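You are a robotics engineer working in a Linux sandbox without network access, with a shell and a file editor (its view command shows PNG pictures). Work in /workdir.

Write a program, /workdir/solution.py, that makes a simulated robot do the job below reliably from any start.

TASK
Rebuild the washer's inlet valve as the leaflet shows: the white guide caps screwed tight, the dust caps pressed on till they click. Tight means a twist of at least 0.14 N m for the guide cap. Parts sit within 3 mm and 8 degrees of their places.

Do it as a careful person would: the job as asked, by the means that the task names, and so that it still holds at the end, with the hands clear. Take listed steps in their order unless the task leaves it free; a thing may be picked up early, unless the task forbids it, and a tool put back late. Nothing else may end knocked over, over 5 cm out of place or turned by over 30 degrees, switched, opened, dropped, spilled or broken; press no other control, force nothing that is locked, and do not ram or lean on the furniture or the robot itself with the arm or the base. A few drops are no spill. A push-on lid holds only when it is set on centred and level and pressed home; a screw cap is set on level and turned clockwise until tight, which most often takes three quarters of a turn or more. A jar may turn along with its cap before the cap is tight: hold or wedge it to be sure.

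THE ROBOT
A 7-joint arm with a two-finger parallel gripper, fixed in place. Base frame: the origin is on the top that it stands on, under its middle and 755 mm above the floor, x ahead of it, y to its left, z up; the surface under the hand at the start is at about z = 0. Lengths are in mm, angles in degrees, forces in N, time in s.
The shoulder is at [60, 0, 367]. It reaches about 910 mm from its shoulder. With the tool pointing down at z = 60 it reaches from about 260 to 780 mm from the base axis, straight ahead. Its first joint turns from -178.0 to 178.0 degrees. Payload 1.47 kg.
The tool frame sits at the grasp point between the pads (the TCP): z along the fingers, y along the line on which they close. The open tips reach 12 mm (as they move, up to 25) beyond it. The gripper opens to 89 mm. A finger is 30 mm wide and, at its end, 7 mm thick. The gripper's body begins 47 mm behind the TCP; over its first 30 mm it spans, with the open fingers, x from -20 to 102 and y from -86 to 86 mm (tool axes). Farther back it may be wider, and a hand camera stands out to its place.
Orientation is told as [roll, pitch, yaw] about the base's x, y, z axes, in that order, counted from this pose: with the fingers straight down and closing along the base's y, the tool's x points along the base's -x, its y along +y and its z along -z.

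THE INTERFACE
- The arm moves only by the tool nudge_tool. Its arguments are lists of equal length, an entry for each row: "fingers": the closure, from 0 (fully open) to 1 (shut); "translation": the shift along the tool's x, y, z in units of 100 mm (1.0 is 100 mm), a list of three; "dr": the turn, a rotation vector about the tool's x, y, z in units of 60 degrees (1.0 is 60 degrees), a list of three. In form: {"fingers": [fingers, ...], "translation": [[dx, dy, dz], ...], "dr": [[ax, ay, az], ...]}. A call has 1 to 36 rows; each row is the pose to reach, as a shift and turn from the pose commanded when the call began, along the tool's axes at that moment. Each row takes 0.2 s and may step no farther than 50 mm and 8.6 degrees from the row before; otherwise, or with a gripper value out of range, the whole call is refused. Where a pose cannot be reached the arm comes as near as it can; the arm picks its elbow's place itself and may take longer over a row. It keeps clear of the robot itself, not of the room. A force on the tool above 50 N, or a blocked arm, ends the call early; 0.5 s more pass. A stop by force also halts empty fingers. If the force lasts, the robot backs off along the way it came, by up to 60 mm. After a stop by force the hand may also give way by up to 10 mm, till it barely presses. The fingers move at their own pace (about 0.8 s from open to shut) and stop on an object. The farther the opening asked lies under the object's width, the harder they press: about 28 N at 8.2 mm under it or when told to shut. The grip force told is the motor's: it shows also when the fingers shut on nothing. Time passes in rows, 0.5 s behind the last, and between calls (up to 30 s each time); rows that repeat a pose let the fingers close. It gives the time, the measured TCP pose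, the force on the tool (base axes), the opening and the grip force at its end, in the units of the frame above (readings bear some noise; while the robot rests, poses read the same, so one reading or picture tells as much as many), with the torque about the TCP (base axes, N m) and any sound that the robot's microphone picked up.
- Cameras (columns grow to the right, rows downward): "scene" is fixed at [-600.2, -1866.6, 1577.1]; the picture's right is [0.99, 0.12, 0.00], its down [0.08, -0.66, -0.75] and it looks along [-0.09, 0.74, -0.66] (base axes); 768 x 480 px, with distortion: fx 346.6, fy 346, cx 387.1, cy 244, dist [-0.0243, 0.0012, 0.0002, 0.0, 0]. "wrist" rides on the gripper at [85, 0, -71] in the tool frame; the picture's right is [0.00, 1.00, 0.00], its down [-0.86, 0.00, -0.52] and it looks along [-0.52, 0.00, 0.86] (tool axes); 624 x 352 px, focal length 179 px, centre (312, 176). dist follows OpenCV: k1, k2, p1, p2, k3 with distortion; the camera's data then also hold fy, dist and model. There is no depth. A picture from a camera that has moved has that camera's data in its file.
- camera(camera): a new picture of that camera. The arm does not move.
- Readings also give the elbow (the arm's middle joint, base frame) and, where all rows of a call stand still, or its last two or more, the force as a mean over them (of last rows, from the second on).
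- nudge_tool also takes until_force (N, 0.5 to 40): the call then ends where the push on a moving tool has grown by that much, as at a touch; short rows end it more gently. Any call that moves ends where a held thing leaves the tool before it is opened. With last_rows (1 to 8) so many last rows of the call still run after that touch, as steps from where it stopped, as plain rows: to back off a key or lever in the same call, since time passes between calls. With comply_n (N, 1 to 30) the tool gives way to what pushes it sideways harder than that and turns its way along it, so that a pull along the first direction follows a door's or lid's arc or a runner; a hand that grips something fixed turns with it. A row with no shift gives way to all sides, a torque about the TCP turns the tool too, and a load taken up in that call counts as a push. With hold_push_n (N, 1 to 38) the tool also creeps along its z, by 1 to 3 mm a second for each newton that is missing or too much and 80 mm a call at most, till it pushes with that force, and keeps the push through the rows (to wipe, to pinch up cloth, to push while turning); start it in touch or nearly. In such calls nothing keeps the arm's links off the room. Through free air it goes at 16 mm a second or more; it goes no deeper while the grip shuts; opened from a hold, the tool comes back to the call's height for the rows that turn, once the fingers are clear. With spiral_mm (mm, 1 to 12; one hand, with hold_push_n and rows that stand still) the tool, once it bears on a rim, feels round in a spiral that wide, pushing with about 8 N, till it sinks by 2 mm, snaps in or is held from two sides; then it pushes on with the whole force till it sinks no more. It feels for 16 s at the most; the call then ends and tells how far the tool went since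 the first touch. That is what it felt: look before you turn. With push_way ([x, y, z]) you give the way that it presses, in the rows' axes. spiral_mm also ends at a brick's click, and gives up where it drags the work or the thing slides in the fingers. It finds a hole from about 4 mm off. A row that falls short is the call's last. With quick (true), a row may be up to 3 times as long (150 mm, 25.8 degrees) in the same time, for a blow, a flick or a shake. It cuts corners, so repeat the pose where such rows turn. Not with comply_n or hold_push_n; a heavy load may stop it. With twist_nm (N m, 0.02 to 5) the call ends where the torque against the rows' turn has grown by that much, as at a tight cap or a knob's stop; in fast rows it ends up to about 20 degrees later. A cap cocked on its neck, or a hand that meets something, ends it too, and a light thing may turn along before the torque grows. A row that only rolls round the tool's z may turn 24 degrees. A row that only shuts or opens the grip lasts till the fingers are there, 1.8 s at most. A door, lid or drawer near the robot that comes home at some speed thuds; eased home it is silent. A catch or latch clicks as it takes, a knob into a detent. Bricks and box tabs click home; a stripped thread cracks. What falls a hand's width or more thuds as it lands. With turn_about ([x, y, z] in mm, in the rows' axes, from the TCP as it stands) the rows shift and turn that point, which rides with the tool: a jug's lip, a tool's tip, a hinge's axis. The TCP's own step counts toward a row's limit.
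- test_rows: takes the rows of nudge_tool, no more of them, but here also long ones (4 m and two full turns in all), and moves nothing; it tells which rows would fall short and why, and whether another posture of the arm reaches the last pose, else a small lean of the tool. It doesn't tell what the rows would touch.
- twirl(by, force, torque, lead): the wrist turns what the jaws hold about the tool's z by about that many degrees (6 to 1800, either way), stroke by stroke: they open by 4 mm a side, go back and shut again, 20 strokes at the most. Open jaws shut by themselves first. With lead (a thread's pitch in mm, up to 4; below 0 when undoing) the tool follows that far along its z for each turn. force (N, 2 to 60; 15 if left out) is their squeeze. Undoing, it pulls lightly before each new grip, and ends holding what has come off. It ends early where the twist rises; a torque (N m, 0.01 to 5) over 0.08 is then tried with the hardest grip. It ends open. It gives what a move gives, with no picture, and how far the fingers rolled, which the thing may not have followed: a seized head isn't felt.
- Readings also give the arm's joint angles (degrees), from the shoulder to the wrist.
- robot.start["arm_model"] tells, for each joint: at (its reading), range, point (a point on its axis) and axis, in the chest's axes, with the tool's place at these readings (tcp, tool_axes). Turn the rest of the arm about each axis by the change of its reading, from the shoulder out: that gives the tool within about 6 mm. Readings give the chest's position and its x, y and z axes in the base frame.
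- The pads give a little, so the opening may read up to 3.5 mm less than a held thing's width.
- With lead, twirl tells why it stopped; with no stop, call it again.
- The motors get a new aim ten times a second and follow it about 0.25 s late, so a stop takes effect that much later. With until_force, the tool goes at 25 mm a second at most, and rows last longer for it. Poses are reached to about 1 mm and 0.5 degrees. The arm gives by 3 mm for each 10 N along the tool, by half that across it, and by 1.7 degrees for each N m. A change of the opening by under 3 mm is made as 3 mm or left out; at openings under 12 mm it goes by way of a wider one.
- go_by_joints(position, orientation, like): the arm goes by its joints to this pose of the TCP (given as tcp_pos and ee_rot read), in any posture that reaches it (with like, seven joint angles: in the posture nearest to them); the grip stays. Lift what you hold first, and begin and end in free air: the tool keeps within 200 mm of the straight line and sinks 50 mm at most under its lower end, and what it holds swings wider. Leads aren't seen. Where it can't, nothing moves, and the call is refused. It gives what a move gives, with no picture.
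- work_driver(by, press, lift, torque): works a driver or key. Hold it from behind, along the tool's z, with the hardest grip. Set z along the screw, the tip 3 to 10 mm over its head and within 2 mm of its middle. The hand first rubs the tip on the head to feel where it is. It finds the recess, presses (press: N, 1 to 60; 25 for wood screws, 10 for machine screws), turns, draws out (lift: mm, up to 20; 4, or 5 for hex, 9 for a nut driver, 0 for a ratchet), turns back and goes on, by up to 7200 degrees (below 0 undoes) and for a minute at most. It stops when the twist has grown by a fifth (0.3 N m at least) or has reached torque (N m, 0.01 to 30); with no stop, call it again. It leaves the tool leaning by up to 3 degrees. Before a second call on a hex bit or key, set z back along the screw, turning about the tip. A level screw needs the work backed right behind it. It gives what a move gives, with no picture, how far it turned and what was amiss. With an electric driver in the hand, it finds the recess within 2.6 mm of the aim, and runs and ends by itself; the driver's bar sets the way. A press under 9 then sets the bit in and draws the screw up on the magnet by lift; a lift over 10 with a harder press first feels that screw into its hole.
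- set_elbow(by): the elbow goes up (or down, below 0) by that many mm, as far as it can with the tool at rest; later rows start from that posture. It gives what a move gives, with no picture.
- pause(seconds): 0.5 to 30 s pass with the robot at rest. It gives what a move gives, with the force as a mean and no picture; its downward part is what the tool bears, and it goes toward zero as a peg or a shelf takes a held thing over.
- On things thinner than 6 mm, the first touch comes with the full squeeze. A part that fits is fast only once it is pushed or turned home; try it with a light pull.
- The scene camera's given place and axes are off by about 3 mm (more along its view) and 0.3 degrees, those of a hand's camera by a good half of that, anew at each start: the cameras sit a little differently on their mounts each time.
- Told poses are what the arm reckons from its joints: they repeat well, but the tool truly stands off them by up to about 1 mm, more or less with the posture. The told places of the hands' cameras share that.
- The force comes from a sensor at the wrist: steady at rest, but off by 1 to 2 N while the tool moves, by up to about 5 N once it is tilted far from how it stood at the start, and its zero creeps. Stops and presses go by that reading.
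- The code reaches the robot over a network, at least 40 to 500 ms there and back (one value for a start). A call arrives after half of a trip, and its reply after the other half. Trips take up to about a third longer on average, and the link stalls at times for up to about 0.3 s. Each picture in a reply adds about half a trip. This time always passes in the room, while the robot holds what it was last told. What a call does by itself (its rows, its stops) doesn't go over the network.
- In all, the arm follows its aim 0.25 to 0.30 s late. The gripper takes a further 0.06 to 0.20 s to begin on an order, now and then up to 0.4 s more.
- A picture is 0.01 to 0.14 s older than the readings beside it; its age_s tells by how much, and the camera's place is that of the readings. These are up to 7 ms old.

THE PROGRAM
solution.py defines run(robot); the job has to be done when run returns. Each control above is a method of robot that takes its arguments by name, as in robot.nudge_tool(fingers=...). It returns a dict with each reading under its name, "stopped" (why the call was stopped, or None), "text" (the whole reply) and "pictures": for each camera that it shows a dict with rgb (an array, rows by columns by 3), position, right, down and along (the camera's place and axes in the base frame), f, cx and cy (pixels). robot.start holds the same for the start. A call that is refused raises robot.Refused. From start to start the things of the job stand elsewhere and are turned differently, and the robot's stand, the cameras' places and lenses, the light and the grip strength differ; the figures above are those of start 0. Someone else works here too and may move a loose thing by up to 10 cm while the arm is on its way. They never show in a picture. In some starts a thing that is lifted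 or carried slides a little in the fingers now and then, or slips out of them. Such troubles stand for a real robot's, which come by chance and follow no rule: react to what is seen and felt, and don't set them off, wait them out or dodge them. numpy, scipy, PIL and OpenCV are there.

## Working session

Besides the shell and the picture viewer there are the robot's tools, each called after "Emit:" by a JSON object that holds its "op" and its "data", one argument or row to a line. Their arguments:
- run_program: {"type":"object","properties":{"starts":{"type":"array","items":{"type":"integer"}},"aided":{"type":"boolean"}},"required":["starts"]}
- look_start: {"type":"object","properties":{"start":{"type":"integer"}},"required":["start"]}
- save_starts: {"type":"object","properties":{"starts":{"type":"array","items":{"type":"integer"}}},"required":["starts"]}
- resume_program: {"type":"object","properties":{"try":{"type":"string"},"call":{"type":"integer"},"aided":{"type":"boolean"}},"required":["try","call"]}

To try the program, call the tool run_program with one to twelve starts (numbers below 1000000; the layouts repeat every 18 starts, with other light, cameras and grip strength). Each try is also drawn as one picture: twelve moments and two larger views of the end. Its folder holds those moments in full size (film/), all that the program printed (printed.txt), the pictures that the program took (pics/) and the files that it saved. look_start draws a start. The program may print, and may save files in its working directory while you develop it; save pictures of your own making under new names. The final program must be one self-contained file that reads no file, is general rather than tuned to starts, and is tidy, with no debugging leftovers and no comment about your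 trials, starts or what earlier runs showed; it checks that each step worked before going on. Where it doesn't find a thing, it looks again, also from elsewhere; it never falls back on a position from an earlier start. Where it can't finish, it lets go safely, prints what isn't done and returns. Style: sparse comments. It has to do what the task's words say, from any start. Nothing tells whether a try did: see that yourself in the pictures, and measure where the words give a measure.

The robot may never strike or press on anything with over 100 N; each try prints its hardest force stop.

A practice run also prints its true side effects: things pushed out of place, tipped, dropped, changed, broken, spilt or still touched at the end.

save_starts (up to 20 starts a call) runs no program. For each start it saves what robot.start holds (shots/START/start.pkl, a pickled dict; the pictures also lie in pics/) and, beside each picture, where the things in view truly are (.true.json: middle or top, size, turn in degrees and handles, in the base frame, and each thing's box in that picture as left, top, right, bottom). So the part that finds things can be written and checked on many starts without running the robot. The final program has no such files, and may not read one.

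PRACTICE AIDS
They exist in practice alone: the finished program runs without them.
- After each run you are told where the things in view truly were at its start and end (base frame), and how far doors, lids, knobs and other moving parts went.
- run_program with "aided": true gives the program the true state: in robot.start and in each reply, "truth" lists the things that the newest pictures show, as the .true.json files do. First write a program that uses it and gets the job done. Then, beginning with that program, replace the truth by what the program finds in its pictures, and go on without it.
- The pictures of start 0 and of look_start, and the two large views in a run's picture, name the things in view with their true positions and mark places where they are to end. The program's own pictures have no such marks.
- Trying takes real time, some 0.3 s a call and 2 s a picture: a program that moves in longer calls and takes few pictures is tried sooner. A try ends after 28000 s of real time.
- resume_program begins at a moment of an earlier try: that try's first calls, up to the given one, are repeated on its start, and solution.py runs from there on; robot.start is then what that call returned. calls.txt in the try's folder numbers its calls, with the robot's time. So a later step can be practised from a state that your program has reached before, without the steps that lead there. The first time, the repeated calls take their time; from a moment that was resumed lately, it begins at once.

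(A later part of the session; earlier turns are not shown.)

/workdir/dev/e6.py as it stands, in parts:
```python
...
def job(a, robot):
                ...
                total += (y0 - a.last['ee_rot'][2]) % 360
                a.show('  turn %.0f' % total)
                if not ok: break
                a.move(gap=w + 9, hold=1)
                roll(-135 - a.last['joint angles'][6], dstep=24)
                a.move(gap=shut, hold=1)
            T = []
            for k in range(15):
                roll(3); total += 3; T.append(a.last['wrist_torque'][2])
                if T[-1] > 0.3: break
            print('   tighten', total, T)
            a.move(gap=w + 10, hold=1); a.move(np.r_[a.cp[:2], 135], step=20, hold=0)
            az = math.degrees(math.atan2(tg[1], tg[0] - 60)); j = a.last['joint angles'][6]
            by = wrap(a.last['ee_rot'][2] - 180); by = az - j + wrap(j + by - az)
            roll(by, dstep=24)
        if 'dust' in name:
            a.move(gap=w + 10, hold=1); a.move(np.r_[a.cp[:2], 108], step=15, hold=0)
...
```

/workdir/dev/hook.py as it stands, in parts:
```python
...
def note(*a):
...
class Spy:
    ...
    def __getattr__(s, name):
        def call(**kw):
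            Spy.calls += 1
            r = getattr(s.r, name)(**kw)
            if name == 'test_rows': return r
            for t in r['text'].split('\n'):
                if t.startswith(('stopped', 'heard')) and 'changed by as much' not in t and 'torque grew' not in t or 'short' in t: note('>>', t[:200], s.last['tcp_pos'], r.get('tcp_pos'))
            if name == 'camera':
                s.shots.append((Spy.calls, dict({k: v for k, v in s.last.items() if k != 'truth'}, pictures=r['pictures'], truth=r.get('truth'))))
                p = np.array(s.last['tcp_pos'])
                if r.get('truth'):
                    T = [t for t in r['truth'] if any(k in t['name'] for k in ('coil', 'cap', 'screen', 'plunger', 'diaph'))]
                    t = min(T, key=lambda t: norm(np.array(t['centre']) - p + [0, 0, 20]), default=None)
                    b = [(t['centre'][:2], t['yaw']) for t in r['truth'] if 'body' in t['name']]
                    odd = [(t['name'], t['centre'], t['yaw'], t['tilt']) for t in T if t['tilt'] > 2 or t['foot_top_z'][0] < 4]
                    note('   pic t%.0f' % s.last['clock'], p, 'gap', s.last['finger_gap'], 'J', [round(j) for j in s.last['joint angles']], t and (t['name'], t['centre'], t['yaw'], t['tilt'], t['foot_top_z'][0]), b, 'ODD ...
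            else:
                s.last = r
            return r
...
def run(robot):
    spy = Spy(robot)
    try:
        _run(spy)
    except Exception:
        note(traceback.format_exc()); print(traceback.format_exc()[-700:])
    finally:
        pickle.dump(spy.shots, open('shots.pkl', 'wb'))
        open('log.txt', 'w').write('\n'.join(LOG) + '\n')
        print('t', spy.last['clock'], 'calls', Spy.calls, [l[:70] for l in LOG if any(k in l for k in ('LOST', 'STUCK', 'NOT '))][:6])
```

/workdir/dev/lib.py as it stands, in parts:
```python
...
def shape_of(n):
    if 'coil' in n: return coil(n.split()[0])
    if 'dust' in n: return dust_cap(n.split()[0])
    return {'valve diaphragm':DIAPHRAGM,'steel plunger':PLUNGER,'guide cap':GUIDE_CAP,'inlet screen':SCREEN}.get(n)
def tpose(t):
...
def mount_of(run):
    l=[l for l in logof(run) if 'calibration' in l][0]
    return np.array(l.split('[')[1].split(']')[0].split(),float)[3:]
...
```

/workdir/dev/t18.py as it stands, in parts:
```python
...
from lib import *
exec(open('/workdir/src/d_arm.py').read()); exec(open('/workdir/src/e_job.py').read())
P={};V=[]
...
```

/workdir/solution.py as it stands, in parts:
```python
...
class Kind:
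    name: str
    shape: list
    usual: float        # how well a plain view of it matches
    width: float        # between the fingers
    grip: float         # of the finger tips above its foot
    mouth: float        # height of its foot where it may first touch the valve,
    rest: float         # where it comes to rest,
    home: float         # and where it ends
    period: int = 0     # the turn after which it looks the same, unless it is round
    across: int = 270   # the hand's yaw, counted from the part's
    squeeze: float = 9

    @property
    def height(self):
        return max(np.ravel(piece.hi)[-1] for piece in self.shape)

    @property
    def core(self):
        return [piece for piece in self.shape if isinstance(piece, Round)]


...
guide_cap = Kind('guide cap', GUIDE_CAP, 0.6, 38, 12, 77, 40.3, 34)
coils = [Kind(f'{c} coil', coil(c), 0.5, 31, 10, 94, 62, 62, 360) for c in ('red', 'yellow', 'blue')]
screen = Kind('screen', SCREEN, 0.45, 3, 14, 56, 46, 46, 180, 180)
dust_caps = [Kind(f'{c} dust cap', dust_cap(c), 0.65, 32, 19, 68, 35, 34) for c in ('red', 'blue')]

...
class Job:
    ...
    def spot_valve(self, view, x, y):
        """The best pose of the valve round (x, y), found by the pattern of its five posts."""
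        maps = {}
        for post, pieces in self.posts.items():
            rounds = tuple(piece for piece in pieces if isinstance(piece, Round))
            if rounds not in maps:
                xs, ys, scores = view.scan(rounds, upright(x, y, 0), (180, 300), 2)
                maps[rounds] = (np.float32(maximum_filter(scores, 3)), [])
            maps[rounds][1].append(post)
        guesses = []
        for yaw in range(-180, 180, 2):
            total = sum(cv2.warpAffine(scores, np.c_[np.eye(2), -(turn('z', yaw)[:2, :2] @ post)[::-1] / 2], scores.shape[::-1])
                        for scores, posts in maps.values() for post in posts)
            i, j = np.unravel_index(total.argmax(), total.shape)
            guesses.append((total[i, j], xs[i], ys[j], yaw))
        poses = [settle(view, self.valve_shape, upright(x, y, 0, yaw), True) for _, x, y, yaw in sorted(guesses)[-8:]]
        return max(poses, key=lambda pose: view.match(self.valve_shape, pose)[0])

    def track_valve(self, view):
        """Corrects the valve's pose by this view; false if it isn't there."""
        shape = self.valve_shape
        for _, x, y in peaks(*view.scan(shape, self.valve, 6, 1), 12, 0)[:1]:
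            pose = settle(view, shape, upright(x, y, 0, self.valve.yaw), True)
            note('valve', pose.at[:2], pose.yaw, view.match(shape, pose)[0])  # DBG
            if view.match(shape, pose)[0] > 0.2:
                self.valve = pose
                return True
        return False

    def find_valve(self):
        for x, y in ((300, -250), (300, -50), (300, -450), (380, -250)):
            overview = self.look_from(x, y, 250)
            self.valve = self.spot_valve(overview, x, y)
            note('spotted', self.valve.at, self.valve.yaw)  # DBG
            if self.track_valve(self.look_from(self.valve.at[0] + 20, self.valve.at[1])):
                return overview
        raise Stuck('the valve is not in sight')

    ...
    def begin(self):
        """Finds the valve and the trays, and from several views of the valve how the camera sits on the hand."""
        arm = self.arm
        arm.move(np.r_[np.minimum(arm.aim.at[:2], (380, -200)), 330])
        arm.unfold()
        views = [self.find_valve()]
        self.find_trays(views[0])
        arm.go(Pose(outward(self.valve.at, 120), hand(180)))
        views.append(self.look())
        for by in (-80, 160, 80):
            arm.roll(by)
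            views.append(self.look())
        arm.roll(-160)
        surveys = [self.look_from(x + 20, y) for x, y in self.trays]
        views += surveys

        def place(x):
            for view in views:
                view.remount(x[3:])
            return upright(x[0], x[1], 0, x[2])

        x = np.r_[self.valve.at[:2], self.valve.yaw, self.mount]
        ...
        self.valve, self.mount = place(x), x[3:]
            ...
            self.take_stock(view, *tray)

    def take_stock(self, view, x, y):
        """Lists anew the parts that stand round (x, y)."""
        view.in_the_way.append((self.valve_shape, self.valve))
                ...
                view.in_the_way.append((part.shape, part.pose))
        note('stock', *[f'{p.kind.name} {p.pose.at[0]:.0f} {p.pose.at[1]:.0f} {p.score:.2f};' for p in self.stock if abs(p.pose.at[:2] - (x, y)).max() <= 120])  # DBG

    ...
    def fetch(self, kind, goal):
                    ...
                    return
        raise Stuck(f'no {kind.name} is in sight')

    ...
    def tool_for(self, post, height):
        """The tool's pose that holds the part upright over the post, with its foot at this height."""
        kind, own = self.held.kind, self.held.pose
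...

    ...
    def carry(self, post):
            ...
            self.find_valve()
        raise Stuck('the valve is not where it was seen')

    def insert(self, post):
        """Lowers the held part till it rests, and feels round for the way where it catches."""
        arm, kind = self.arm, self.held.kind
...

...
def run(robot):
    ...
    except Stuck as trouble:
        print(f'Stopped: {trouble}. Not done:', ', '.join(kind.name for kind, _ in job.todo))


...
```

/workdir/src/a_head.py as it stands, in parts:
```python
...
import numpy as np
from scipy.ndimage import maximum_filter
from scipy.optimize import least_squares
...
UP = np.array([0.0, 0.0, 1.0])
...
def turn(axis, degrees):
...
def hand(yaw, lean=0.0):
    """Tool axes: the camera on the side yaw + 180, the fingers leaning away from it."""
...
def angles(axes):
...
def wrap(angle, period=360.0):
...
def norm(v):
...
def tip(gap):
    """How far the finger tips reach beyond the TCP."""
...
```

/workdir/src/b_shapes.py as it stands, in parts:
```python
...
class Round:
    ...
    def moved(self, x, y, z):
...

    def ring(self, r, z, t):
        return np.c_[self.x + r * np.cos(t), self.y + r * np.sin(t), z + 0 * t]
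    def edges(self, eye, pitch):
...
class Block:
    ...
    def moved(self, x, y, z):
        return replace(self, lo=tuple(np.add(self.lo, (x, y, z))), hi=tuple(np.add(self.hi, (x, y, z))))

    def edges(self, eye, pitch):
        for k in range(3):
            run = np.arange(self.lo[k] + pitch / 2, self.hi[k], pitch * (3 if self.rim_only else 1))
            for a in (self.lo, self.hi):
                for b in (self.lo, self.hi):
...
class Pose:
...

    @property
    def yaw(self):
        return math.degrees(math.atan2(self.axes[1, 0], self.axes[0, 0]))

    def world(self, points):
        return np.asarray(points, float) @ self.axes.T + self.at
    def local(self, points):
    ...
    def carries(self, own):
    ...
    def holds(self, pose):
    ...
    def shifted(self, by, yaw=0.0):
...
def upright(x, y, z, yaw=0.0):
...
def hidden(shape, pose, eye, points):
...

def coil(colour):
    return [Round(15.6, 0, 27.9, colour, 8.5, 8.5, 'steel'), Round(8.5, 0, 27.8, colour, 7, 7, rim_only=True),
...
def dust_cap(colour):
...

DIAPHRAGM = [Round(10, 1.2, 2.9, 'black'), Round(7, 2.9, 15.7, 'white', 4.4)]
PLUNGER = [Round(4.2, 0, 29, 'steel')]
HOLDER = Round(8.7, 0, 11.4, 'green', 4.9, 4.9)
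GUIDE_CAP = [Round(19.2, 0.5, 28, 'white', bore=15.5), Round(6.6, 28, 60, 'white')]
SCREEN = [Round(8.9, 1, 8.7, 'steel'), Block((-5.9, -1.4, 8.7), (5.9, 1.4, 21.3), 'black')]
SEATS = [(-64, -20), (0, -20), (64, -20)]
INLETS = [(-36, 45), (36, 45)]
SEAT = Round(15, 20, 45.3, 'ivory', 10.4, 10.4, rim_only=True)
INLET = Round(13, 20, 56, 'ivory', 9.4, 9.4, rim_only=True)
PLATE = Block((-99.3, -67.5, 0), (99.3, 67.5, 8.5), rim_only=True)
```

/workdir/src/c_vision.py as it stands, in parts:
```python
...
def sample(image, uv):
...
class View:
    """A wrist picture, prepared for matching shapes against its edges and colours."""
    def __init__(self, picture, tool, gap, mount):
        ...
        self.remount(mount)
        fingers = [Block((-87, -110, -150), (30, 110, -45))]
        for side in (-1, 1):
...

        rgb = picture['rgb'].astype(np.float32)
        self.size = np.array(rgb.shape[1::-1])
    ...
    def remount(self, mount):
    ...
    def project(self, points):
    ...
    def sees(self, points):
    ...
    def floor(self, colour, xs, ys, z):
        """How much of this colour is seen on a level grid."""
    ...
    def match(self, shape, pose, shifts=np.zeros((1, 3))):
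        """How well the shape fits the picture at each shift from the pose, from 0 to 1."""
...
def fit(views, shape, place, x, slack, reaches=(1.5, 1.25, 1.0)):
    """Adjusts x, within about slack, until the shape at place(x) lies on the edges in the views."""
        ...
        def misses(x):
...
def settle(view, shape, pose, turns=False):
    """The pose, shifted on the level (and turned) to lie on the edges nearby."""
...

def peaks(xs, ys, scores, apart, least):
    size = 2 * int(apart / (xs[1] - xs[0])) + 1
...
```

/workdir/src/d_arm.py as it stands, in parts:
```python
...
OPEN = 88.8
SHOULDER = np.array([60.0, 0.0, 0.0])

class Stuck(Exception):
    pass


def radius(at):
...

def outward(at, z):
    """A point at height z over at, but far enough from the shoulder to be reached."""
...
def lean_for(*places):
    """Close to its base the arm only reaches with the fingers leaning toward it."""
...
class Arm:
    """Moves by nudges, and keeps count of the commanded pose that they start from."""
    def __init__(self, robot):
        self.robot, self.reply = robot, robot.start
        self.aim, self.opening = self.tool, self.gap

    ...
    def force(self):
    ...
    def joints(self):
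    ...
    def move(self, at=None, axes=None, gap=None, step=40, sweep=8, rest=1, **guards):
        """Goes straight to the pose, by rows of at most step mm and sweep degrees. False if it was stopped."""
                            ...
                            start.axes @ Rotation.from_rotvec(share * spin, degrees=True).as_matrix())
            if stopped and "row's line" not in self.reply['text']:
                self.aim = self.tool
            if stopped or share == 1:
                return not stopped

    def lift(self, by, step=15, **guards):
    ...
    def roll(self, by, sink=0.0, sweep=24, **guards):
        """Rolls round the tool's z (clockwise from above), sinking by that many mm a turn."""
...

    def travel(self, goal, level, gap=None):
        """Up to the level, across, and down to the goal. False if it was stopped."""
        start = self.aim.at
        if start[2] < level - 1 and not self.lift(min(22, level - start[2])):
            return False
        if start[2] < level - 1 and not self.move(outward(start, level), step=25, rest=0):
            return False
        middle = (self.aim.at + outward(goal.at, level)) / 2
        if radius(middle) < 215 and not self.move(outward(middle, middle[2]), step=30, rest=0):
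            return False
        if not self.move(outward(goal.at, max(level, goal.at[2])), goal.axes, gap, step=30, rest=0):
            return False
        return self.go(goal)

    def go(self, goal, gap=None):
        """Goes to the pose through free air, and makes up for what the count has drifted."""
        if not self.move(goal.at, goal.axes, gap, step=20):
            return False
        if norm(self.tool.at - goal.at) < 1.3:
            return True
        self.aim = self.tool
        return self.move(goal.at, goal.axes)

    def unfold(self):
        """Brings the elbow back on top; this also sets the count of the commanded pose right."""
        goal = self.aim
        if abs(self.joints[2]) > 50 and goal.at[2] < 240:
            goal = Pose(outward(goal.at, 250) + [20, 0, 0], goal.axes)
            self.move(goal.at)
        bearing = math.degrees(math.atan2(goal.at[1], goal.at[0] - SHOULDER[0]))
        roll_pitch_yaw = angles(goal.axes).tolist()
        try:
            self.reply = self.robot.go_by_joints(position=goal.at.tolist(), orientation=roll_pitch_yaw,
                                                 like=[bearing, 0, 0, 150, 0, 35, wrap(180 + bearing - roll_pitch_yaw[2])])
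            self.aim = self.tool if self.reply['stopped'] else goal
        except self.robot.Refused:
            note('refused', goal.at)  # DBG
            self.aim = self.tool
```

```bash
cd /workdir/src; python - <<'E'
s=open('b_shapes.py').read()
s=s.replace("""def coil(colour):""","""def finger_blocks(gap):
    \"\"\"Pad, rib, knuckle and linkage of both fingers, in the tool's frame.\"\"\"
    return [Block((-width, min(y), -60), (width, max(y), tip(gap) - front))
            for width, thick, front in ((15, 7, 0), (8, 13.5, 11), (18, 16, 38), (18, 45, 52))
            for y in ((gap / 2, gap / 2 + thick), (-gap / 2, -gap / 2 - thick))]


def clearance(tool, gap, points):
    \"\"\"The least distance between the hand and the points.\"\"\"
    points = tool.local(points)
    return min(np.linalg.norm(np.maximum(np.maximum(block.lo - points, points - block.hi), 0), axis=1).min()
               for block in finger_blocks(gap) + PALM)


def coil(colour):""")
s=s.replace("""DIAPHRAGM = [""","""PALM = [Block((-40, -86, -160), (40, 86, -47)), Block((40, -50, -130), (104, 50, -60)),
        Block((-50, -50, -330), (50, 50, -160))]
DIAPHRAGM = [""")
s=s.replace("""    def ring(self, r, z, t):""","""    @property
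    def top(self):
        return self.hi

    def ring(self, r, z, t):""")
s=s.replace("""        return replace(self, lo=tuple(np.add(self.lo, (x, y, z))), hi=tuple(np.add(self.hi, (x, y, z))))
""","""        return replace(self, lo=tuple(np.add(self.lo, (x, y, z))), hi=tuple(np.add(self.hi, (x, y, z))))

    @property
    def top(self):
        return self.hi[2]
""")
s=s.replace("""def finger_blocks(gap):""","""def rims(shape, pose):
    \"\"\"Points along all edges of the shape.\"\"\"
    return pose.world(np.concatenate([points for piece in shape for points, _ in piece.edges((999, 0, 0), 3)]))


def finger_blocks(gap):""")
open('b_shapes.py','w').write(s)

s=open('c_vision.py').read()
a=s.index("        fingers = [Block((-87"); b=s.index("        rgb = picture['rgb']")
s=s[:a]+"        self.in_the_way = [(finger_blocks(gap - 0.6) + [Block((-87, -110, -150), (30, 110, -45))], tool)]\n\n"+s[b:]
s=s.replace('''def peaks(xs''','''def locate(view, shape, pose, reach, step=0.6):
    """The best pose of the shape within reach of this one on the level, and its match."""
    xs, ys, scores = view.scan(shape, pose, reach, step)
    i, j = np.unravel_index(scores.argmax(), scores.shape)
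    return settle(view, shape, Pose(np.array([xs[i], ys[j], pose.at[2]]), pose.axes)), scores[i, j]


def peaks(xs''')
open('c_vision.py','w').write(s)

s=open('d_arm.py').read()
s=s.replace('''class Stuck(Exception):
    pass
''','''class Setback(Exception):
    """Something went wrong that another attempt may put right."""


class Stuck(Exception):
    """The job can't be finished."""
''')
s=s.replace("self.aim, self.opening = self.tool, self.gap","self.aim, self.opening = self.tool, min(self.gap, OPEN)")
s=s.replace('''            if stopped and "row's line" not in self.reply['text']:
                self.aim = self.tool
''','''            if stopped and "row's line" not in self.reply['text']:
                self.aim = self.tool
            if stopped and ('limit' in stopped or 'block' in stopped):
                raise Setback('the hand met something')
''')
a=s.index("    def travel("); b=s.index("    def go(")
s=s[:a]+'''    def travel(self, goal, level, gap=None):
        """Up to the level, across, and down to the goal."""
        loaded, over = self.holding, outward(goal.at, max(level, goal.at[2]))
        legs = [outward(self.aim.at, level)] if self.aim.at[2] < level - 1 else []
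        middle = ((legs or [self.aim.at])[0] + over) / 2
        legs += [outward(middle, middle[2])] if radius(middle) < 215 else []
        for at in legs:
            self.move(at, step=25, rest=0)
            self.mind(loaded)
        if abs(wrist_angle(self.aim) + wrap(wrist_angle(goal) - wrist_angle(self.aim))) > 180:
            self.roll(-self.joints[6])
        self.move(over, goal.axes, gap, step=30, rest=0)
        self.mind(loaded)
        self.go(goal)
        self.mind(loaded)

    def mind(self, loaded=True):
        if loaded and not self.holding:
            raise Setback('it slipped out of the fingers')

'''+s[b:]
a=s.index("    def go(")
s=s[:a]+'''    def go(self, goal, gap=None):
        """Goes to the pose through free air, and makes up for what the count has drifted."""
        if self.move(goal.at, goal.axes, gap, step=20) and norm(self.tool.at - goal.at) > 1.3:
            self.aim = self.tool
            self.move(goal.at, goal.axes)

    def reaches(self, goal):
        """Whether the arm can stand in this pose."""
        if abs(wrist_angle(goal)) > 165:
            return False
        spin = Rotation.from_matrix(self.aim.axes.T @ goal.axes).as_rotvec(degrees=True)
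        text = self.robot.test_rows(fingers=[0], translation=[(self.aim.local(goal.at) / 100).tolist()],
                                    dr=[(spin / 60).tolist()])['text']
        note('reaches', goal.at, angles(goal.axes), text[:300])  # DBG
        return 'short' not in text or 'no row' in text

    def unfold(self, goal):
        """Goes to the pose by the joints, with the elbow on top; this also sets the count right."""
        if abs(self.joints[2]) > 50 and self.aim.at[2] < 240:
            self.move(outward(self.aim.at, 250) + [20, 0, 0])
            self.unfold(self.aim)
            self.go(goal)
        try:
            self.reply = self.robot.go_by_joints(position=goal.at.tolist(), orientation=angles(goal.axes).tolist(),
                                                 like=[bearing(goal.at), 0, 0, 150, 0, 35, wrist_angle(goal)])
            self.aim = self.tool if self.reply['stopped'] else goal
        except self.robot.Refused:
            note('refused', goal.at)  # DBG
            self.go(goal)


'''
s=s.replace('''def outward(at, z):''','''def bearing(at):
    return math.degrees(math.atan2(at[1], at[0] - SHOULDER[0]))


def wrist_angle(tool):
    """About where the last joint stands in this pose."""
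    return wrap(180 + bearing(tool.at) - angles(tool.axes)[2])


def outward(at, z):''')
s=s.replace('''        if abs(self.joints[2]) > 50 and self.aim.at[2] < 240:
            self.move(outward(self.aim.at, 250) + [20, 0, 0])
            self.unfold(self.aim)
            self.go(goal)
''','''        if abs(self.joints[2]) > 50 and self.aim.at[2] < 240:
            high = Pose(outward(self.aim.at, 250) + [20, 0, 0], self.aim.axes)
            self.move(high.at)
            self.by_joints(high)
            self.go(goal)
        else:
            self.by_joints(goal)

    def by_joints(self, goal):
''')
open('d_arm.py','w').write(s)
E
cat > e_job.py <<'E'
# ---------------------------------------------------------------- the parts

@dataclass(frozen=True, eq=False)
class Kind:
    name: str
    shape: list
    usual: float        # how well a plain view of it matches
    width: float        # between the fingers
    grip: float         # height of the finger tips above its foot
    mouth: float        # height of its foot where it may first touch the valve,
    rest: float         # where it comes to rest,
    home: float         # and where it ends
    period: int = 0     # the turn after which it looks the same, unless it is round
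    across: int = 270   # the hand's yaw, counted from the part's
    squeeze: float = 9

    @property
    def height(self):
        return max(piece.top for piece in self.shape)

    @property
    def core(self):
        return [piece for piece in self.shape if isinstance(piece, Round)]


diaphragm = Kind('diaphragm', DIAPHRAGM, 0.65, 14, 9.5, 45.3, 40, 40, squeeze=4.5)
plunger = Kind('plunger', PLUNGER, 0.33, 9, 16, 56, 47, 47)
guide_cap = Kind('guide cap', GUIDE_CAP, 0.6, 38, 13, 77, 40.3, 34)
coils = [Kind(f'{c} coil', coil(c), 0.5, 31, 10, 94, 62, 62, 360) for c in ('red', 'yellow', 'blue')]
screen = Kind('screen', SCREEN, 0.45, 3, 14, 56, 46, 46, 180, 180)
dust_caps = [Kind(f'{c} dust cap', dust_cap(c), 0.65, 32, 19, 68, 35, 34) for c in ('red', 'blue')]

STEPS = ([(kind, seat) for kind in (diaphragm, plunger, guide_cap) for seat in SEATS[::-1]] + list(zip(coils, SEATS))
         + [(screen, inlet) for inlet in INLETS] + list(zip(dust_caps, INLETS)))
TRAY_FLOOR = 5
LEVEL = 150


@dataclass(eq=False)
class Part:
    kind: Kind
    shape: list
    pose: Pose
    score: float = 1.0


def coil_yaw(view, kind, pose):
    """The coil's yaw, by where the colour of its terminal block stands out."""
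    t = np.radians(np.arange(360))
    rings = pose.at + np.stack([np.c_[r * np.cos(t), r * np.sin(t), 21 + 0 * t] for r in (18, 19, 20)])
    eye = view.camera.at
    backed = hidden(kind.core, pose, eye, 2 * rings.reshape(-1, 3) - eye).reshape(3, -1)
    seen = np.where(backed, 0, sample(view.colour[kind.shape[0].colour], view.project(rings))).mean(0)
    best = uniform_filter1d(seen, 55, mode='wrap').argmax()
    near = np.roll(seen, 40 - best)[:81] + 1e-6
    return wrap(best + np.average(np.arange(-40, 41), weights=near) - 90)


# ---------------------------------------------------------------- the job

class Job:
    def __init__(self, robot):
        self.robot, self.arm = robot, Arm(robot)
        self.mount = np.zeros(6)
        self.todo = list(STEPS)
        self.posts = {**{seat: [SEAT] for seat in SEATS}, **{inlet: [INLET] for inlet in INLETS}}
        self.valve = None
        self.trays, self.stock, self.misses = [], [], []
        self.held = None

    # ------------------------------------------------------------ finding the valve

    @property
    def valve_shape(self):
        return [PLATE] + [piece.moved(*post, 0) for post, pieces in self.posts.items() for piece in pieces]

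    def look(self):
        view = View(self.robot.camera(camera='wrist')['pictures']['wrist'], self.arm.tool, self.arm.gap, self.mount)
        if self.held:
            view.in_the_way.append((self.held.shape, self.arm.tool.carries(self.held.pose)))
        return view

    def look_from(self, x, y, z=LEVEL):
        goal = Pose(outward(np.array([x, y, z], float), z), hand(180))
        self.arm.travel(goal, min(z, LEVEL), None if self.held else OPEN)
        if z > LEVEL or norm(goal.at - self.valve.at) > 270:
            self.arm.unfold(goal)
        return self.look()

    def look_down_on(self, part):
        """A view with the camera straight above the part."""
        z = max(110, part.pose.at[2] + 70)
        options = [Pose(part.pose.at * [1, 1, 0] + z * UP - 85 * hand(yaw)[:, 0], hand(yaw)) for yaw in (180, 270, 90)]
        self.arm.travel(max(options, key=lambda tool: min(radius(tool.at), 240)), z, OPEN)
        return self.look()

    def spot_valve(self, view, x, y):
        """The best pose of the valve round (x, y), found by the pattern of its five posts."""
        groups = {}
        for post, pieces in self.posts.items():
            groups.setdefault(tuple(piece for piece in pieces if isinstance(piece, Round)), []).append(post)
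        maps = {}
        for rounds, posts in groups.items():
            xs, ys, scores = view.scan(rounds, upright(x, y, 0), (180, 300), 2)
            maps.update(dict.fromkeys(posts, np.float32(maximum_filter(scores, 3))))
        guesses = []
        for yaw in range(-180, 180, 2):
            total = sum(cv2.warpAffine(scores, np.c_[np.eye(2), -(turn('z', yaw)[:2, :2] @ post)[::-1] / 2],
                                       scores.shape[::-1]) for post, scores in maps.items())
            i, j = np.unravel_index(total.argmax(), total.shape)
            guesses.append((total[i, j], xs[i], ys[j], yaw))
        poses = [settle(view, self.valve_shape, upright(x, y, 0, yaw), True) for _, x, y, yaw in sorted(guesses)[-8:]]
        return max(poses, key=lambda pose: view.match(self.valve_shape, pose)[0])

    def track_valve(self, view):
        """Corrects the valve's pose by this view; false if it isn't there."""
        shape = self.valve_shape
        pose, _ = max((locate(view, shape, self.valve.shifted(0, yaw), 8, 1) for yaw in (0, -3, 3)), key=lambda f: f[1])
        pose = settle(view, shape, settle(view, shape, pose, True), True)
        found = view.match(shape, pose)[0] > 0.25
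        note('valve', pose.at[:2], pose.yaw, view.match(shape, pose)[0])  # DBG
        if found:
            self.valve = pose
        return found

    def find_valve(self):
        for x, y in ((300, -250), (300, -50), (300, -450), (380, -250)):
            overview = self.look_from(x, y, 250)
            self.valve = self.spot_valve(overview, x, y)
            note('spotted', self.valve.at, self.valve.yaw)  # DBG
            if self.track_valve(self.look_from(self.valve.at[0] + 20, self.valve.at[1])):
                return overview
        raise Stuck('the valve is not in sight')

    def find_trays(self, view):
        xs, ys = np.arange(60, 560, 4.0), np.arange(-850, 350, 4.0)
        green = cv2.blur(view.floor('green', xs, ys, TRAY_FLOOR), (55, 55), borderType=cv2.BORDER_CONSTANT)
        for _, x, y in peaks(xs, ys, green, 150, 0.3):
            if all(math.dist((x, y), tray) > 150 for tray in self.trays):
                self.trays.append((x, y))

    def begin(self):
        """Finds the valve and the trays, and from several views of the valve how the camera sits on the hand."""
        arm = self.arm
        arm.move(np.r_[np.minimum(arm.aim.at[:2], (380, -200)), 330])
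        arm.by_joints(Pose(np.array([300.0, -250, 250]), hand(180)))
        views = [self.find_valve()]
        self.find_trays(views[0])
        arm.go(Pose(outward(self.valve.at, 120), hand(180)))
        views.append(self.look())
        for by in (-80, 160, 80):
            arm.roll(by)
            views.append(self.look())
        arm.roll(-160)
        surveys = [self.look_from(x + 20, y) for x, y in self.trays]
        views += surveys

        def place(x):
            for view in views:
                view.remount(x[3:])
            return upright(x[0], x[1], 0, x[2])

        x = fit(views, self.valve_shape, place, np.r_[self.valve.at[:2], self.valve.yaw, self.mount],
                [5, 5, 5, 3, 3, 3, 0.5, 0.5, 0.5], (6, 5, 4, 3, 2.5, 2, 1.5, 1.25, 1, 1))
        self.valve, self.mount = place(x), x[3:]
        note('calibration', x, [view.match(self.valve_shape, self.valve)[0] for view in views])  # DBG
        for view, tray in zip(surveys, self.trays):
            self.take_stock(view, *tray)

    # ------------------------------------------------------------ finding the parts

    def take_stock(self, view, x, y):
        """Lists anew the parts that stand round (x, y)."""
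        view.in_the_way.append((self.valve_shape, self.valve))
        found = []
        for kind in dict.fromkeys(kind for kind, _ in self.todo):
            shape = kind.core if kind in coils else kind.shape + [HOLDER] * (kind is plunger)
            for yaw in range(-90, 90, 30) if kind is screen else [-90]:
                scan = view.scan(shape, upright(x, y, TRAY_FLOOR, yaw), 120, 1.5)
                found += [Part(kind, shape, upright(*at, TRAY_FLOOR, yaw), score / kind.usual)
                          for score, *at in peaks(*scan, 8, 0.5 * kind.usual)]
        self.stock = [part for part in self.stock if abs(part.pose.at[:2] - (x, y)).max() > 120]
        for part in sorted(found, key=lambda part: -part.score - 0.3 * (part.kind.width > 10)):
            middle = part.pose.world([[0, 0, part.kind.height / 2]])
            if view.sees(middle)[0] and all(norm(part.pose.at - other.pose.at) > 17 for other in self.stock):
                self.stock.append(part)
                view.in_the_way.append((part.shape, part.pose))
        note('stock', *[f'{p.kind.name} {p.pose.at[0]:.0f} {p.pose.at[1]:.0f} {p.score:.2f};' for p in self.stock if abs(p.pose.at[:2] - (x, y)).max() <= 120])  # DBG

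    def misses_near(self, part):
        return sum(kind is part.kind and norm(at - part.pose.at) < 8 for kind, at in self.misses)

    def find(self, kind):
        def seen_round(spot):
            return [part for part in self.stock if part.kind is kind and abs(part.pose.at[:2] - spot).max() <= 120
                    and self.misses_near(part) < 3]

        for x, y in sorted(self.trays, key=lambda tray: -sum(part.score for part in seen_round(tray))):
            self.take_stock(self.look_from(x + 20, y), x, y)
            if seen_round((x, y)):
                return max(seen_round((x, y)), key=lambda part: part.score - 0.3 * self.misses_near(part))
        raise Stuck(f'no {kind.name} is in sight')

    # ------------------------------------------------------------ picking up

    def obstacles(self, but=None):
        return np.concatenate([rims(self.valve_shape, self.valve)]
                              + [rims(part.shape, part.pose) for part in self.stock if part is not but])

    @staticmethod
    def grasp(part, yaw, lean, above=0.0):
        axes = hand(yaw, lean)
        return Pose(part.pose.at + (part.kind.grip + above) * UP - axes[:, 2] * tip(part.kind.width), axes)

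    def plan_grasp(self, part, goal):
        """The hand's yaw, lean and opening that keep it farthest from the things beside the part."""
        kind, points = part.kind, self.obstacles(part)
        plain = part.pose.yaw + kind.across if kind.period else 180
        turns = (0, -9, 9, -18, 18) if kind in coils else (0, 180) if kind is screen else range(-90, 91, 15)
        leans = {lean_for(part.pose.at, *[goal] * (kind is not guide_cap)), lean_for(part.pose.at), 0}
        options = []
        for off in turns:
            for lean in leans:
                for spare in (14, 8):
                    room = clearance(self.grasp(part, plain + off, lean), kind.width + spare, points)
                    merit = min(room, 5) + 0.15 * spare - 0.004 * abs(off) - 0.1 * (max(leans) - lean)
                    options.append((merit, plain + off, lean, kind.width + spare))
        options.sort(reverse=True)
        for _, yaw, lean, gap in options[2 * self.misses_near(part) % len(options):] + options:
            if all(self.arm.reaches(self.grasp(part, yaw, lean, above)) for above in (0, 30)):
                note('grasp', _, yaw, lean, gap)  # DBG
                return yaw, lean, gap
        raise Setback('it is out of reach')

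    def sight(self, view, part, reach):
        """Corrects the part's place by this view."""
        pose, score = locate(view, part.shape, part.pose, reach)
        note('near', part.kind.name, score, pose.at, pose.yaw)  # DBG
        if score < 0.5 * part.kind.usual:
            raise Setback('it is not where it was seen')
        part.pose = pose

    def pick(self, part, goal):
        arm, kind = self.arm, part.kind
        try:
            if kind in coils:
                view = self.look_down_on(part)
                self.sight(view, part, 10)
                part.pose = upright(*part.pose.at, coil_yaw(view, kind, part.pose))
                note('coil yaw', part.pose.yaw, settle(view, kind.shape, part.pose, True).yaw)  # DBG
            yaw, lean, gap = self.plan_grasp(part, goal)
            arm.travel(self.grasp(part, yaw, lean, max(35, kind.height + 10 - kind.grip)), 135, gap)
            view = self.look()
            self.sight(view, part, 10)
            if kind is screen:
                part.pose = max((part.pose.shifted(0, by) for by in range(-21, 22, 3)),
                                key=lambda pose: view.match(part.shape, pose)[0])
                part.pose = settle(view, part.shape, part.pose, True)
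                yaw += wrap(part.pose.yaw - yaw, 180)
            arm.go(self.grasp(part, yaw, lean, max(12, kind.height + 8 - kind.grip)))
            tool = self.grasp(part, yaw, lean)
            if not any(arm.move(tool.at, step=5, until_force=6) for _ in range(2)) and arm.tool.at[2] > tool.at[2] + 2:
                raise Setback('the fingers met something beside it')
            view = self.look()
            pose, score = locate(view, part.shape, part.pose, 5)
            note('between', score, pose.at - part.pose.at)  # DBG
            if score < 0.3 * kind.usual or norm(pose.at - part.pose.at) > 2.5:
                raise Setback('it is not between the fingers')
            arm.move(gap=max(0, kind.width - kind.squeeze), rest=2)
            if not arm.holding or abs(arm.gap - kind.width) > 5.5:
                raise Setback('the fingers did not get hold of it')
        except Setback:
            self.misses.append((kind, part.pose.at))
            raise
        self.stock = [other for other in self.stock if other is not part]
        own = arm.tool.holds(part.pose)
        self.held = Part(kind, kind.shape, Pose(own.at * [1, 0, 1], own.axes))
        arm.lift(22, step=10)
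        arm.mind()

    def let_go(self):
        kind, self.held = self.held.kind, None
        self.arm.move(gap=kind.width + 10)
        self.arm.lift(kind.height - kind.grip + 10)

    # ------------------------------------------------------------ setting in

    def tool_for(self, post, height):
        """The tool's pose that holds the part upright over the post, with its foot at this height."""
        kind, own = self.held.kind, self.held.pose
        axes = self.valve.axes @ own.axes.T
        if not kind.period:
            axes = turn('z', 180 - angles(axes)[2]) @ axes
        elif abs(wrap(angles(axes)[2] - 170)) > 90:
            axes = turn('z', kind.period) @ axes
        return Pose(self.valve.world([*post, height]) - axes @ own.at, axes)

    @property
    def foot(self):
        return self.arm.tool.world(self.held.pose.at)[2]

    def check_hold(self, view):
        """Notes how far the part has slid or swung in the fingers."""
        held, tool = self.held, self.arm.tool
        if held.kind is screen:
            return
        del view.in_the_way[1:]
        pad = np.array([0, 0, tip(self.arm.gap) - 5])
        slides = np.array([(x, 0, z) for x in np.arange(-5, 5.1, 0.5) for z in np.arange(-3, 12, 0.5)])
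        best = (view.match(held.shape, tool.carries(held.pose), slides[np.abs(slides).max(1) <= 1.5] @ tool.axes.T).max(), None)
        note('in hand', best[0])  # DBG
        best = (best[0] + 0.12, held.pose)
        for swing in range(-20, 21, 4):
            own = Pose(pad + turn('y', swing) @ (held.pose.at - pad), turn('y', swing) @ held.pose.axes)
            scores = view.match(held.shape, tool.carries(own), slides @ tool.axes.T)
            if scores.max() > best[0]:
                best = (scores.max(), own.shifted(slides[scores.argmax()]))
                note('SLID', scores.max(), swing, slides[scores.argmax()])  # DBG
        held.pose = best[1]

    def carry(self, post):
        kind = self.held.kind
        clear = max(65, *(piece.top for piece in self.valve_shape)) + 14
        for _ in range(3):
            self.arm.travel(self.tool_for(post, kind.mouth + (12 if kind.mouth > 70 else 22)),
                            self.tool_for(post, clear).at[2])
            view = self.look()
            if self.track_valve(view):
                return self.check_hold(view)
            self.find_valve()
        raise Stuck('the valve is not where it was seen')

    def insert(self, post):
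        """Lowers the held part till it rests, and feels round for the way where it catches."""
        arm, kind = self.arm, self.held.kind
        arm.go(self.tool_for(post, kind.mouth + 7))
        free, bottom = arm.force, self.tool_for(post, kind.rest - 3).at
        lowest, centre, tries = math.inf, bottom[:2], 0
        while tries < 25:
            arm.move(np.r_[arm.aim.at[:2], bottom[2]], step=1.2, rest=0, until_force=3.5)
            arm.mind()
            note('down', self.foot, arm.aim.at[:2] - bottom[:2], arm.force - free)  # DBG
            tries += 1
            if self.foot < kind.rest + (1.3 if tries < 5 else 2.5 if kind.rest < 45 else 6):
                return
            if self.foot < lowest - 1:
                lowest, tries = self.foot, 0
                centre = arm.aim.at[:2] + np.clip(0.15 * (arm.force - free)[:2], -0.6, 0.6)
            aside = 0.45 * math.sqrt(tries) * turn('z', 137.5 * tries)[:2, 0]
            arm.move(np.r_[centre + aside, arm.aim.at[2] + 2 * (tries > 0)])
        raise Setback('it would not go in')

    def screw(self, post):
        """Screws the guide cap down, bearing on it so that the valve stays put, till the twist is well past tight."""
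        arm, kind, turned = self.arm, guide_cap, 0
        self.held = None
        for _ in range(8):
            arm.move(gap=kind.width + 9)
            height = max(kind.home, kind.rest - 2 * turned / 360) + kind.grip + tip(kind.width)
            arm.move(self.valve.world([*post, height + 1.5]), hand(angles(arm.aim.axes)[2]), rest=0)
            arm.roll(-125 - arm.joints[6])
            arm.move(gap=kind.width - kind.squeeze)
            arm.lift(-2)
            before = angles(arm.tool.axes)[2]
            free = arm.roll(250, 2, 20 if turned < 700 else 10, twist_nm=0.1)
            turned += (before - angles(arm.tool.axes)[2] + 10) % 360 - 10
            note('  stroke', turned, arm.reply['wrist_torque'], arm.force, arm.tool.at - arm.aim.at, [round(j) for j in arm.joints])  # DBG
            while not free and arm.joints[6] < 160:
                sink = np.clip(0.2 * (8 - arm.force[2]), -1, 1)
                arm.move(arm.aim.at - sink * UP, arm.aim.axes @ turn('z', 2))
                turned += 2
                note('  step', arm.reply['wrist_torque'], arm.force, arm.tool.at - arm.aim.at)  # DBG
                if arm.reply['wrist_torque'][2] > 0.33:
                    note('screwed', turned)  # DBG
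                    arm.move(gap=kind.width + 10)
                    arm.lift(kind.height - kind.grip + 10)
                    arm.roll(-arm.joints[6])
                    return
        raise Stuck('a guide cap would not get tight')

    def press(self, post, kind, most):
        """Presses on the part with shut fingers till it clicks, or with this force at the most. True if it clicked."""
        arm = self.arm
        axes = hand(180, lean_for(self.valve.world([*post, 0])) / 2)
        top = self.valve.world([*post, kind.home + kind.height]) - axes[:, 2] * tip(0)
        arm.travel(Pose(top + 25 * UP, axes), arm.aim.at[2], 0)
        free = arm.force[2]
        arm.move(top - 2 * UP, step=1.2, rest=0, until_force=3.5)
        while arm.force[2] - free < most and 'snap' not in arm.reply['text'] and arm.aim.at[2] > top[2] - 16:
            arm.move(arm.aim.at - (2 if most > 10 else 0.7) * UP, step=1)
        clicked = 'snap' in arm.reply['text']
        note('pressed', arm.force, arm.tool.at[2] - top[2], clicked)  # DBG
        arm.lift(25)
        return clicked

    def inspect(self, kind, post):
        """The part as it sits on its post."""
        view = self.look_from(self.valve.at[0] + 20, self.valve.at[1], 135)
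        if not self.track_valve(view):
            self.find_valve()
            view = self.look()
        view.in_the_way.append((self.valve_shape, self.valve))
        home = Pose(self.valve.world([*post, kind.home]), self.valve.axes)
        shape = kind.shape[1:] if kind is screen else kind.core
        ups = np.arange(-2, kind.mouth - kind.home + 2, 0.25)
        scores = view.match(shape, home, ups[:, None] * UP)
        note('check', scores.max(), ups[scores.argmax()])  # DBG
        if scores.max() < 0.4 * kind.usual:
            raise Setback('it is not on its post')
        part = Part(kind, kind.core if kind in coils else kind.shape, home.shifted(ups[scores.argmax()] * UP))
        if kind in coils:
            view = self.look_down_on(part)
            part.pose = upright(*part.pose.at, coil_yaw(view, kind, settle(view, part.shape, part.pose)))
            note('coil yaw', part.pose.yaw, settle(view, kind.shape, part.pose, True).yaw, self.valve.yaw)  # DBG
        return part

    def fit_part(self, kind, post):
        note('=====', kind.name, post)  # DBG
        part = None
        for _ in range(8):
            try:
                if not self.held:
                    self.pick(part or self.find(kind), self.valve.world([*post, 0]))
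                self.carry(post)
                self.insert(post)
                if kind is guide_cap:
                    self.screw(post)
                else:
                    self.let_go()
                if kind in dust_caps and not self.press(post, kind, 40):
                    note('NO CLICK')  # DBG
                part = self.inspect(kind, post)
                if part.pose.at[2] > kind.home + 2.2 and kind in (diaphragm, plunger, screen):
                    self.press(post, kind, 4)
                    part = self.inspect(kind, post)
                if part.pose.at[2] < kind.home + 3.2 and abs(wrap(part.pose.yaw - self.valve.yaw)) < 5:
                    self.posts[post] = self.posts[post] + [piece.moved(0, 0, kind.home) for piece in kind.shape if piece.colour]
                    return
                note('SITS BADLY', part.pose.at, part.pose.yaw)  # DBG
            except Setback as setback:
                print(f'Trying the {kind.name} again: {setback}.')
                note('SETBACK', setback)  # DBG
                part = None
                self.back_off()
        raise Stuck(f'the {kind.name} could not be fitted')

    def back_off(self):
        arm = self.arm
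        if not (self.held and arm.holding):
            self.held = None
            arm.move(gap=max(arm.opening, arm.gap + 8))
        arm.lift(max(0, min(45, 110 - arm.aim.at[2])) if radius(arm.aim.at) > 190 else max(0, 68 - arm.aim.at[2]))


def run(robot):
    job = Job(robot)
    try:
        job.begin()
        while job.todo:
            try:  # DBG
                job.fit_part(*job.todo[0])
            except Stuck as trouble:  # DBG
                note('STUCK', trouble); job.back_off(); job.look_from(300, -250, 250)  # DBG
            job.todo.pop(0)
        job.look_from(300, -250, 250)
    except Stuck as trouble:
        print(f'Stopped: {trouble}. Not done:', ', '.join(kind.name for kind, _ in job.todo))
E
sed -i 's/from scipy.ndimage import maximum_filter/from scipy.ndimage import maximum_filter, uniform_filter1d/' a_head.py
sed -i "s/('LOST', 'STUCK', 'NOT ')/('SETB', 'STUCK', 'SLID', 'SITS', 'NO CL')/" ../dev/hook.py
grep -rn -h -i "test_rows" ../dev/e*.py | head -3; grep -h -i -A2 -E 'fall short|reached|would' ../runs/00[23]*/printed.txt | head -12 | cut -c1-400
```

```text
(180, 45) 0 would fall short: row 1 (row 1: joint 4, 7 at its end (1 is at the shoulder); short by 192.0 mm and 0.0 degrees; no clear posture reaches the last pose from here; it does with the tool turned by [-21.0, 21.0, 0.0] degrees about the base axes)
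(180, 45) 90 would fall short: row 1 (row 1: the arm would meet the robot's body; short by 184.0 mm and 41.0 degrees; no clear posture reaches the last pose from here)
(180, 45) -90 would fall short: row 1 (row 1: the arm would meet the robot's body; short by 222.0 mm and 49.0 degrees; no clear posture reaches the last pose from here)
(180, 45) 179 would fall short: row 1 (row 1: the arm would meet the robot's body; short by 183.0 mm and 81.0 degrees; no clear posture reaches the last pose from here; it does with the tool turned by [-10.0, 11.0, 0.0] degrees about the base axes)
(180, 110) 0 would fall short: row 1 (row 1: joint 4, 7 at its end (1 is at the shoulder); short by 238.0 mm and 0.0 degrees; no clear posture reaches the last pose from here; it does with the tool turned by [0.0, 15.0, 0.0] degrees about the base axes)
(180, 110) 90 would fall short: row 1 (row 1: the arm would meet the robot's body; short by 218.0 mm and 43.0 degrees; no clear posture reaches the last pose from here)
(180, 110) -90 would fall short: row 1 (row 1: the arm would meet the robot's body; short by 276.0 mm and 55.0 degrees; no clear posture reaches the last pose from here)
(180, 110) 179 would fall short: row 1 (row 1: joint 4 at its end (1 is at the shoulder); short by 187.0 mm and 73.0 degrees; no clear posture reaches the last pose from here; it does with the tool turned by [-10.0, 11.0, 0.0] degrees about the base axes)
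(180, -20) 0 would fall short: row 1 (row 1: joint 4, 7 at its end (1 is at the shoulder); short by 138.0 mm and 0.0 degrees; no clear posture reaches the last pose from here)
(180, -20) 90 would fall short: row 1 (row 1: the arm would meet the robot's body; short by 141.0 mm and 35.0 degrees; no clear posture reaches the last pose from here)
(180, -20) -90 would fall short: row 1 (row 1: the arm would meet the robot's body; short by 177.0 mm and 44.0 degrees; no clear posture reaches the last pose from here)
(180, -20) 179 would fall short: row 1 (row 1: the arm would meet the robot's body; short by 126.0 mm and 62.0 degrees; no clear posture reaches the last pose from here; it does with the tool turned by [-10.0, 11.0, 0.0] degrees about the base axes)
```

```bash
cd /workdir && cat build.sh && wc -l src/* dev/* && cat src/a_head.py src/b_shapes.py
```

```text
#!/bin/bash
# build.sh dev|final
cd /workdir
if [ "$1" = final ]; then python - <<'P'
import glob
out=[]
for f in sorted(glob.glob('src/?_*.py')):
    out+=[l for l in open(f) if not l.rstrip().endswith('# DBG')]
open('solution.py','w').write(''.join(out))
P
else cat src/?_*.py dev/hook.py > solution.py; fi
python -m py_compile solution.py && wc -l solution.py
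     40 src/a_head.py
    181 src/b_shapes.py
    169 src/c_vision.py
    155 src/d_arm.py
    467 src/e_job.py
     62 dev/base.py
     65 dev/base2.py
     25 dev/e1.py
     56 dev/e2.py
     47 dev/e3.py
     87 dev/e4.py
    130 dev/e5.py
    147 dev/e6.py
     64 dev/geo.py
     53 dev/hook.py
     62 dev/lib.py
      0 dev/runs
      0 dev/shots
     15 dev/t1.py
     19 dev/t10.py
     15 dev/t11.py
     50 dev/t12.py
     41 dev/t13.py
      6 dev/t14.py
     27 dev/t15.py
     17 dev/t16.py
      7 dev/t17.py
     29 dev/t18.py
     22 dev/t19.py
     11 dev/t2.py
     46 dev/t3.py
     32 dev/t4.py
     14 dev/t5.py
     23 dev/t6.py
     31 dev/t7.py
     36 dev/t8.py
     16 dev/t9.py
      0 dev/v
     10 dev/view.py
   2277 totalwc: dev/runs: Is a directory
wc: dev/shots: Is a directory
wc: dev/v: Is a directory
```

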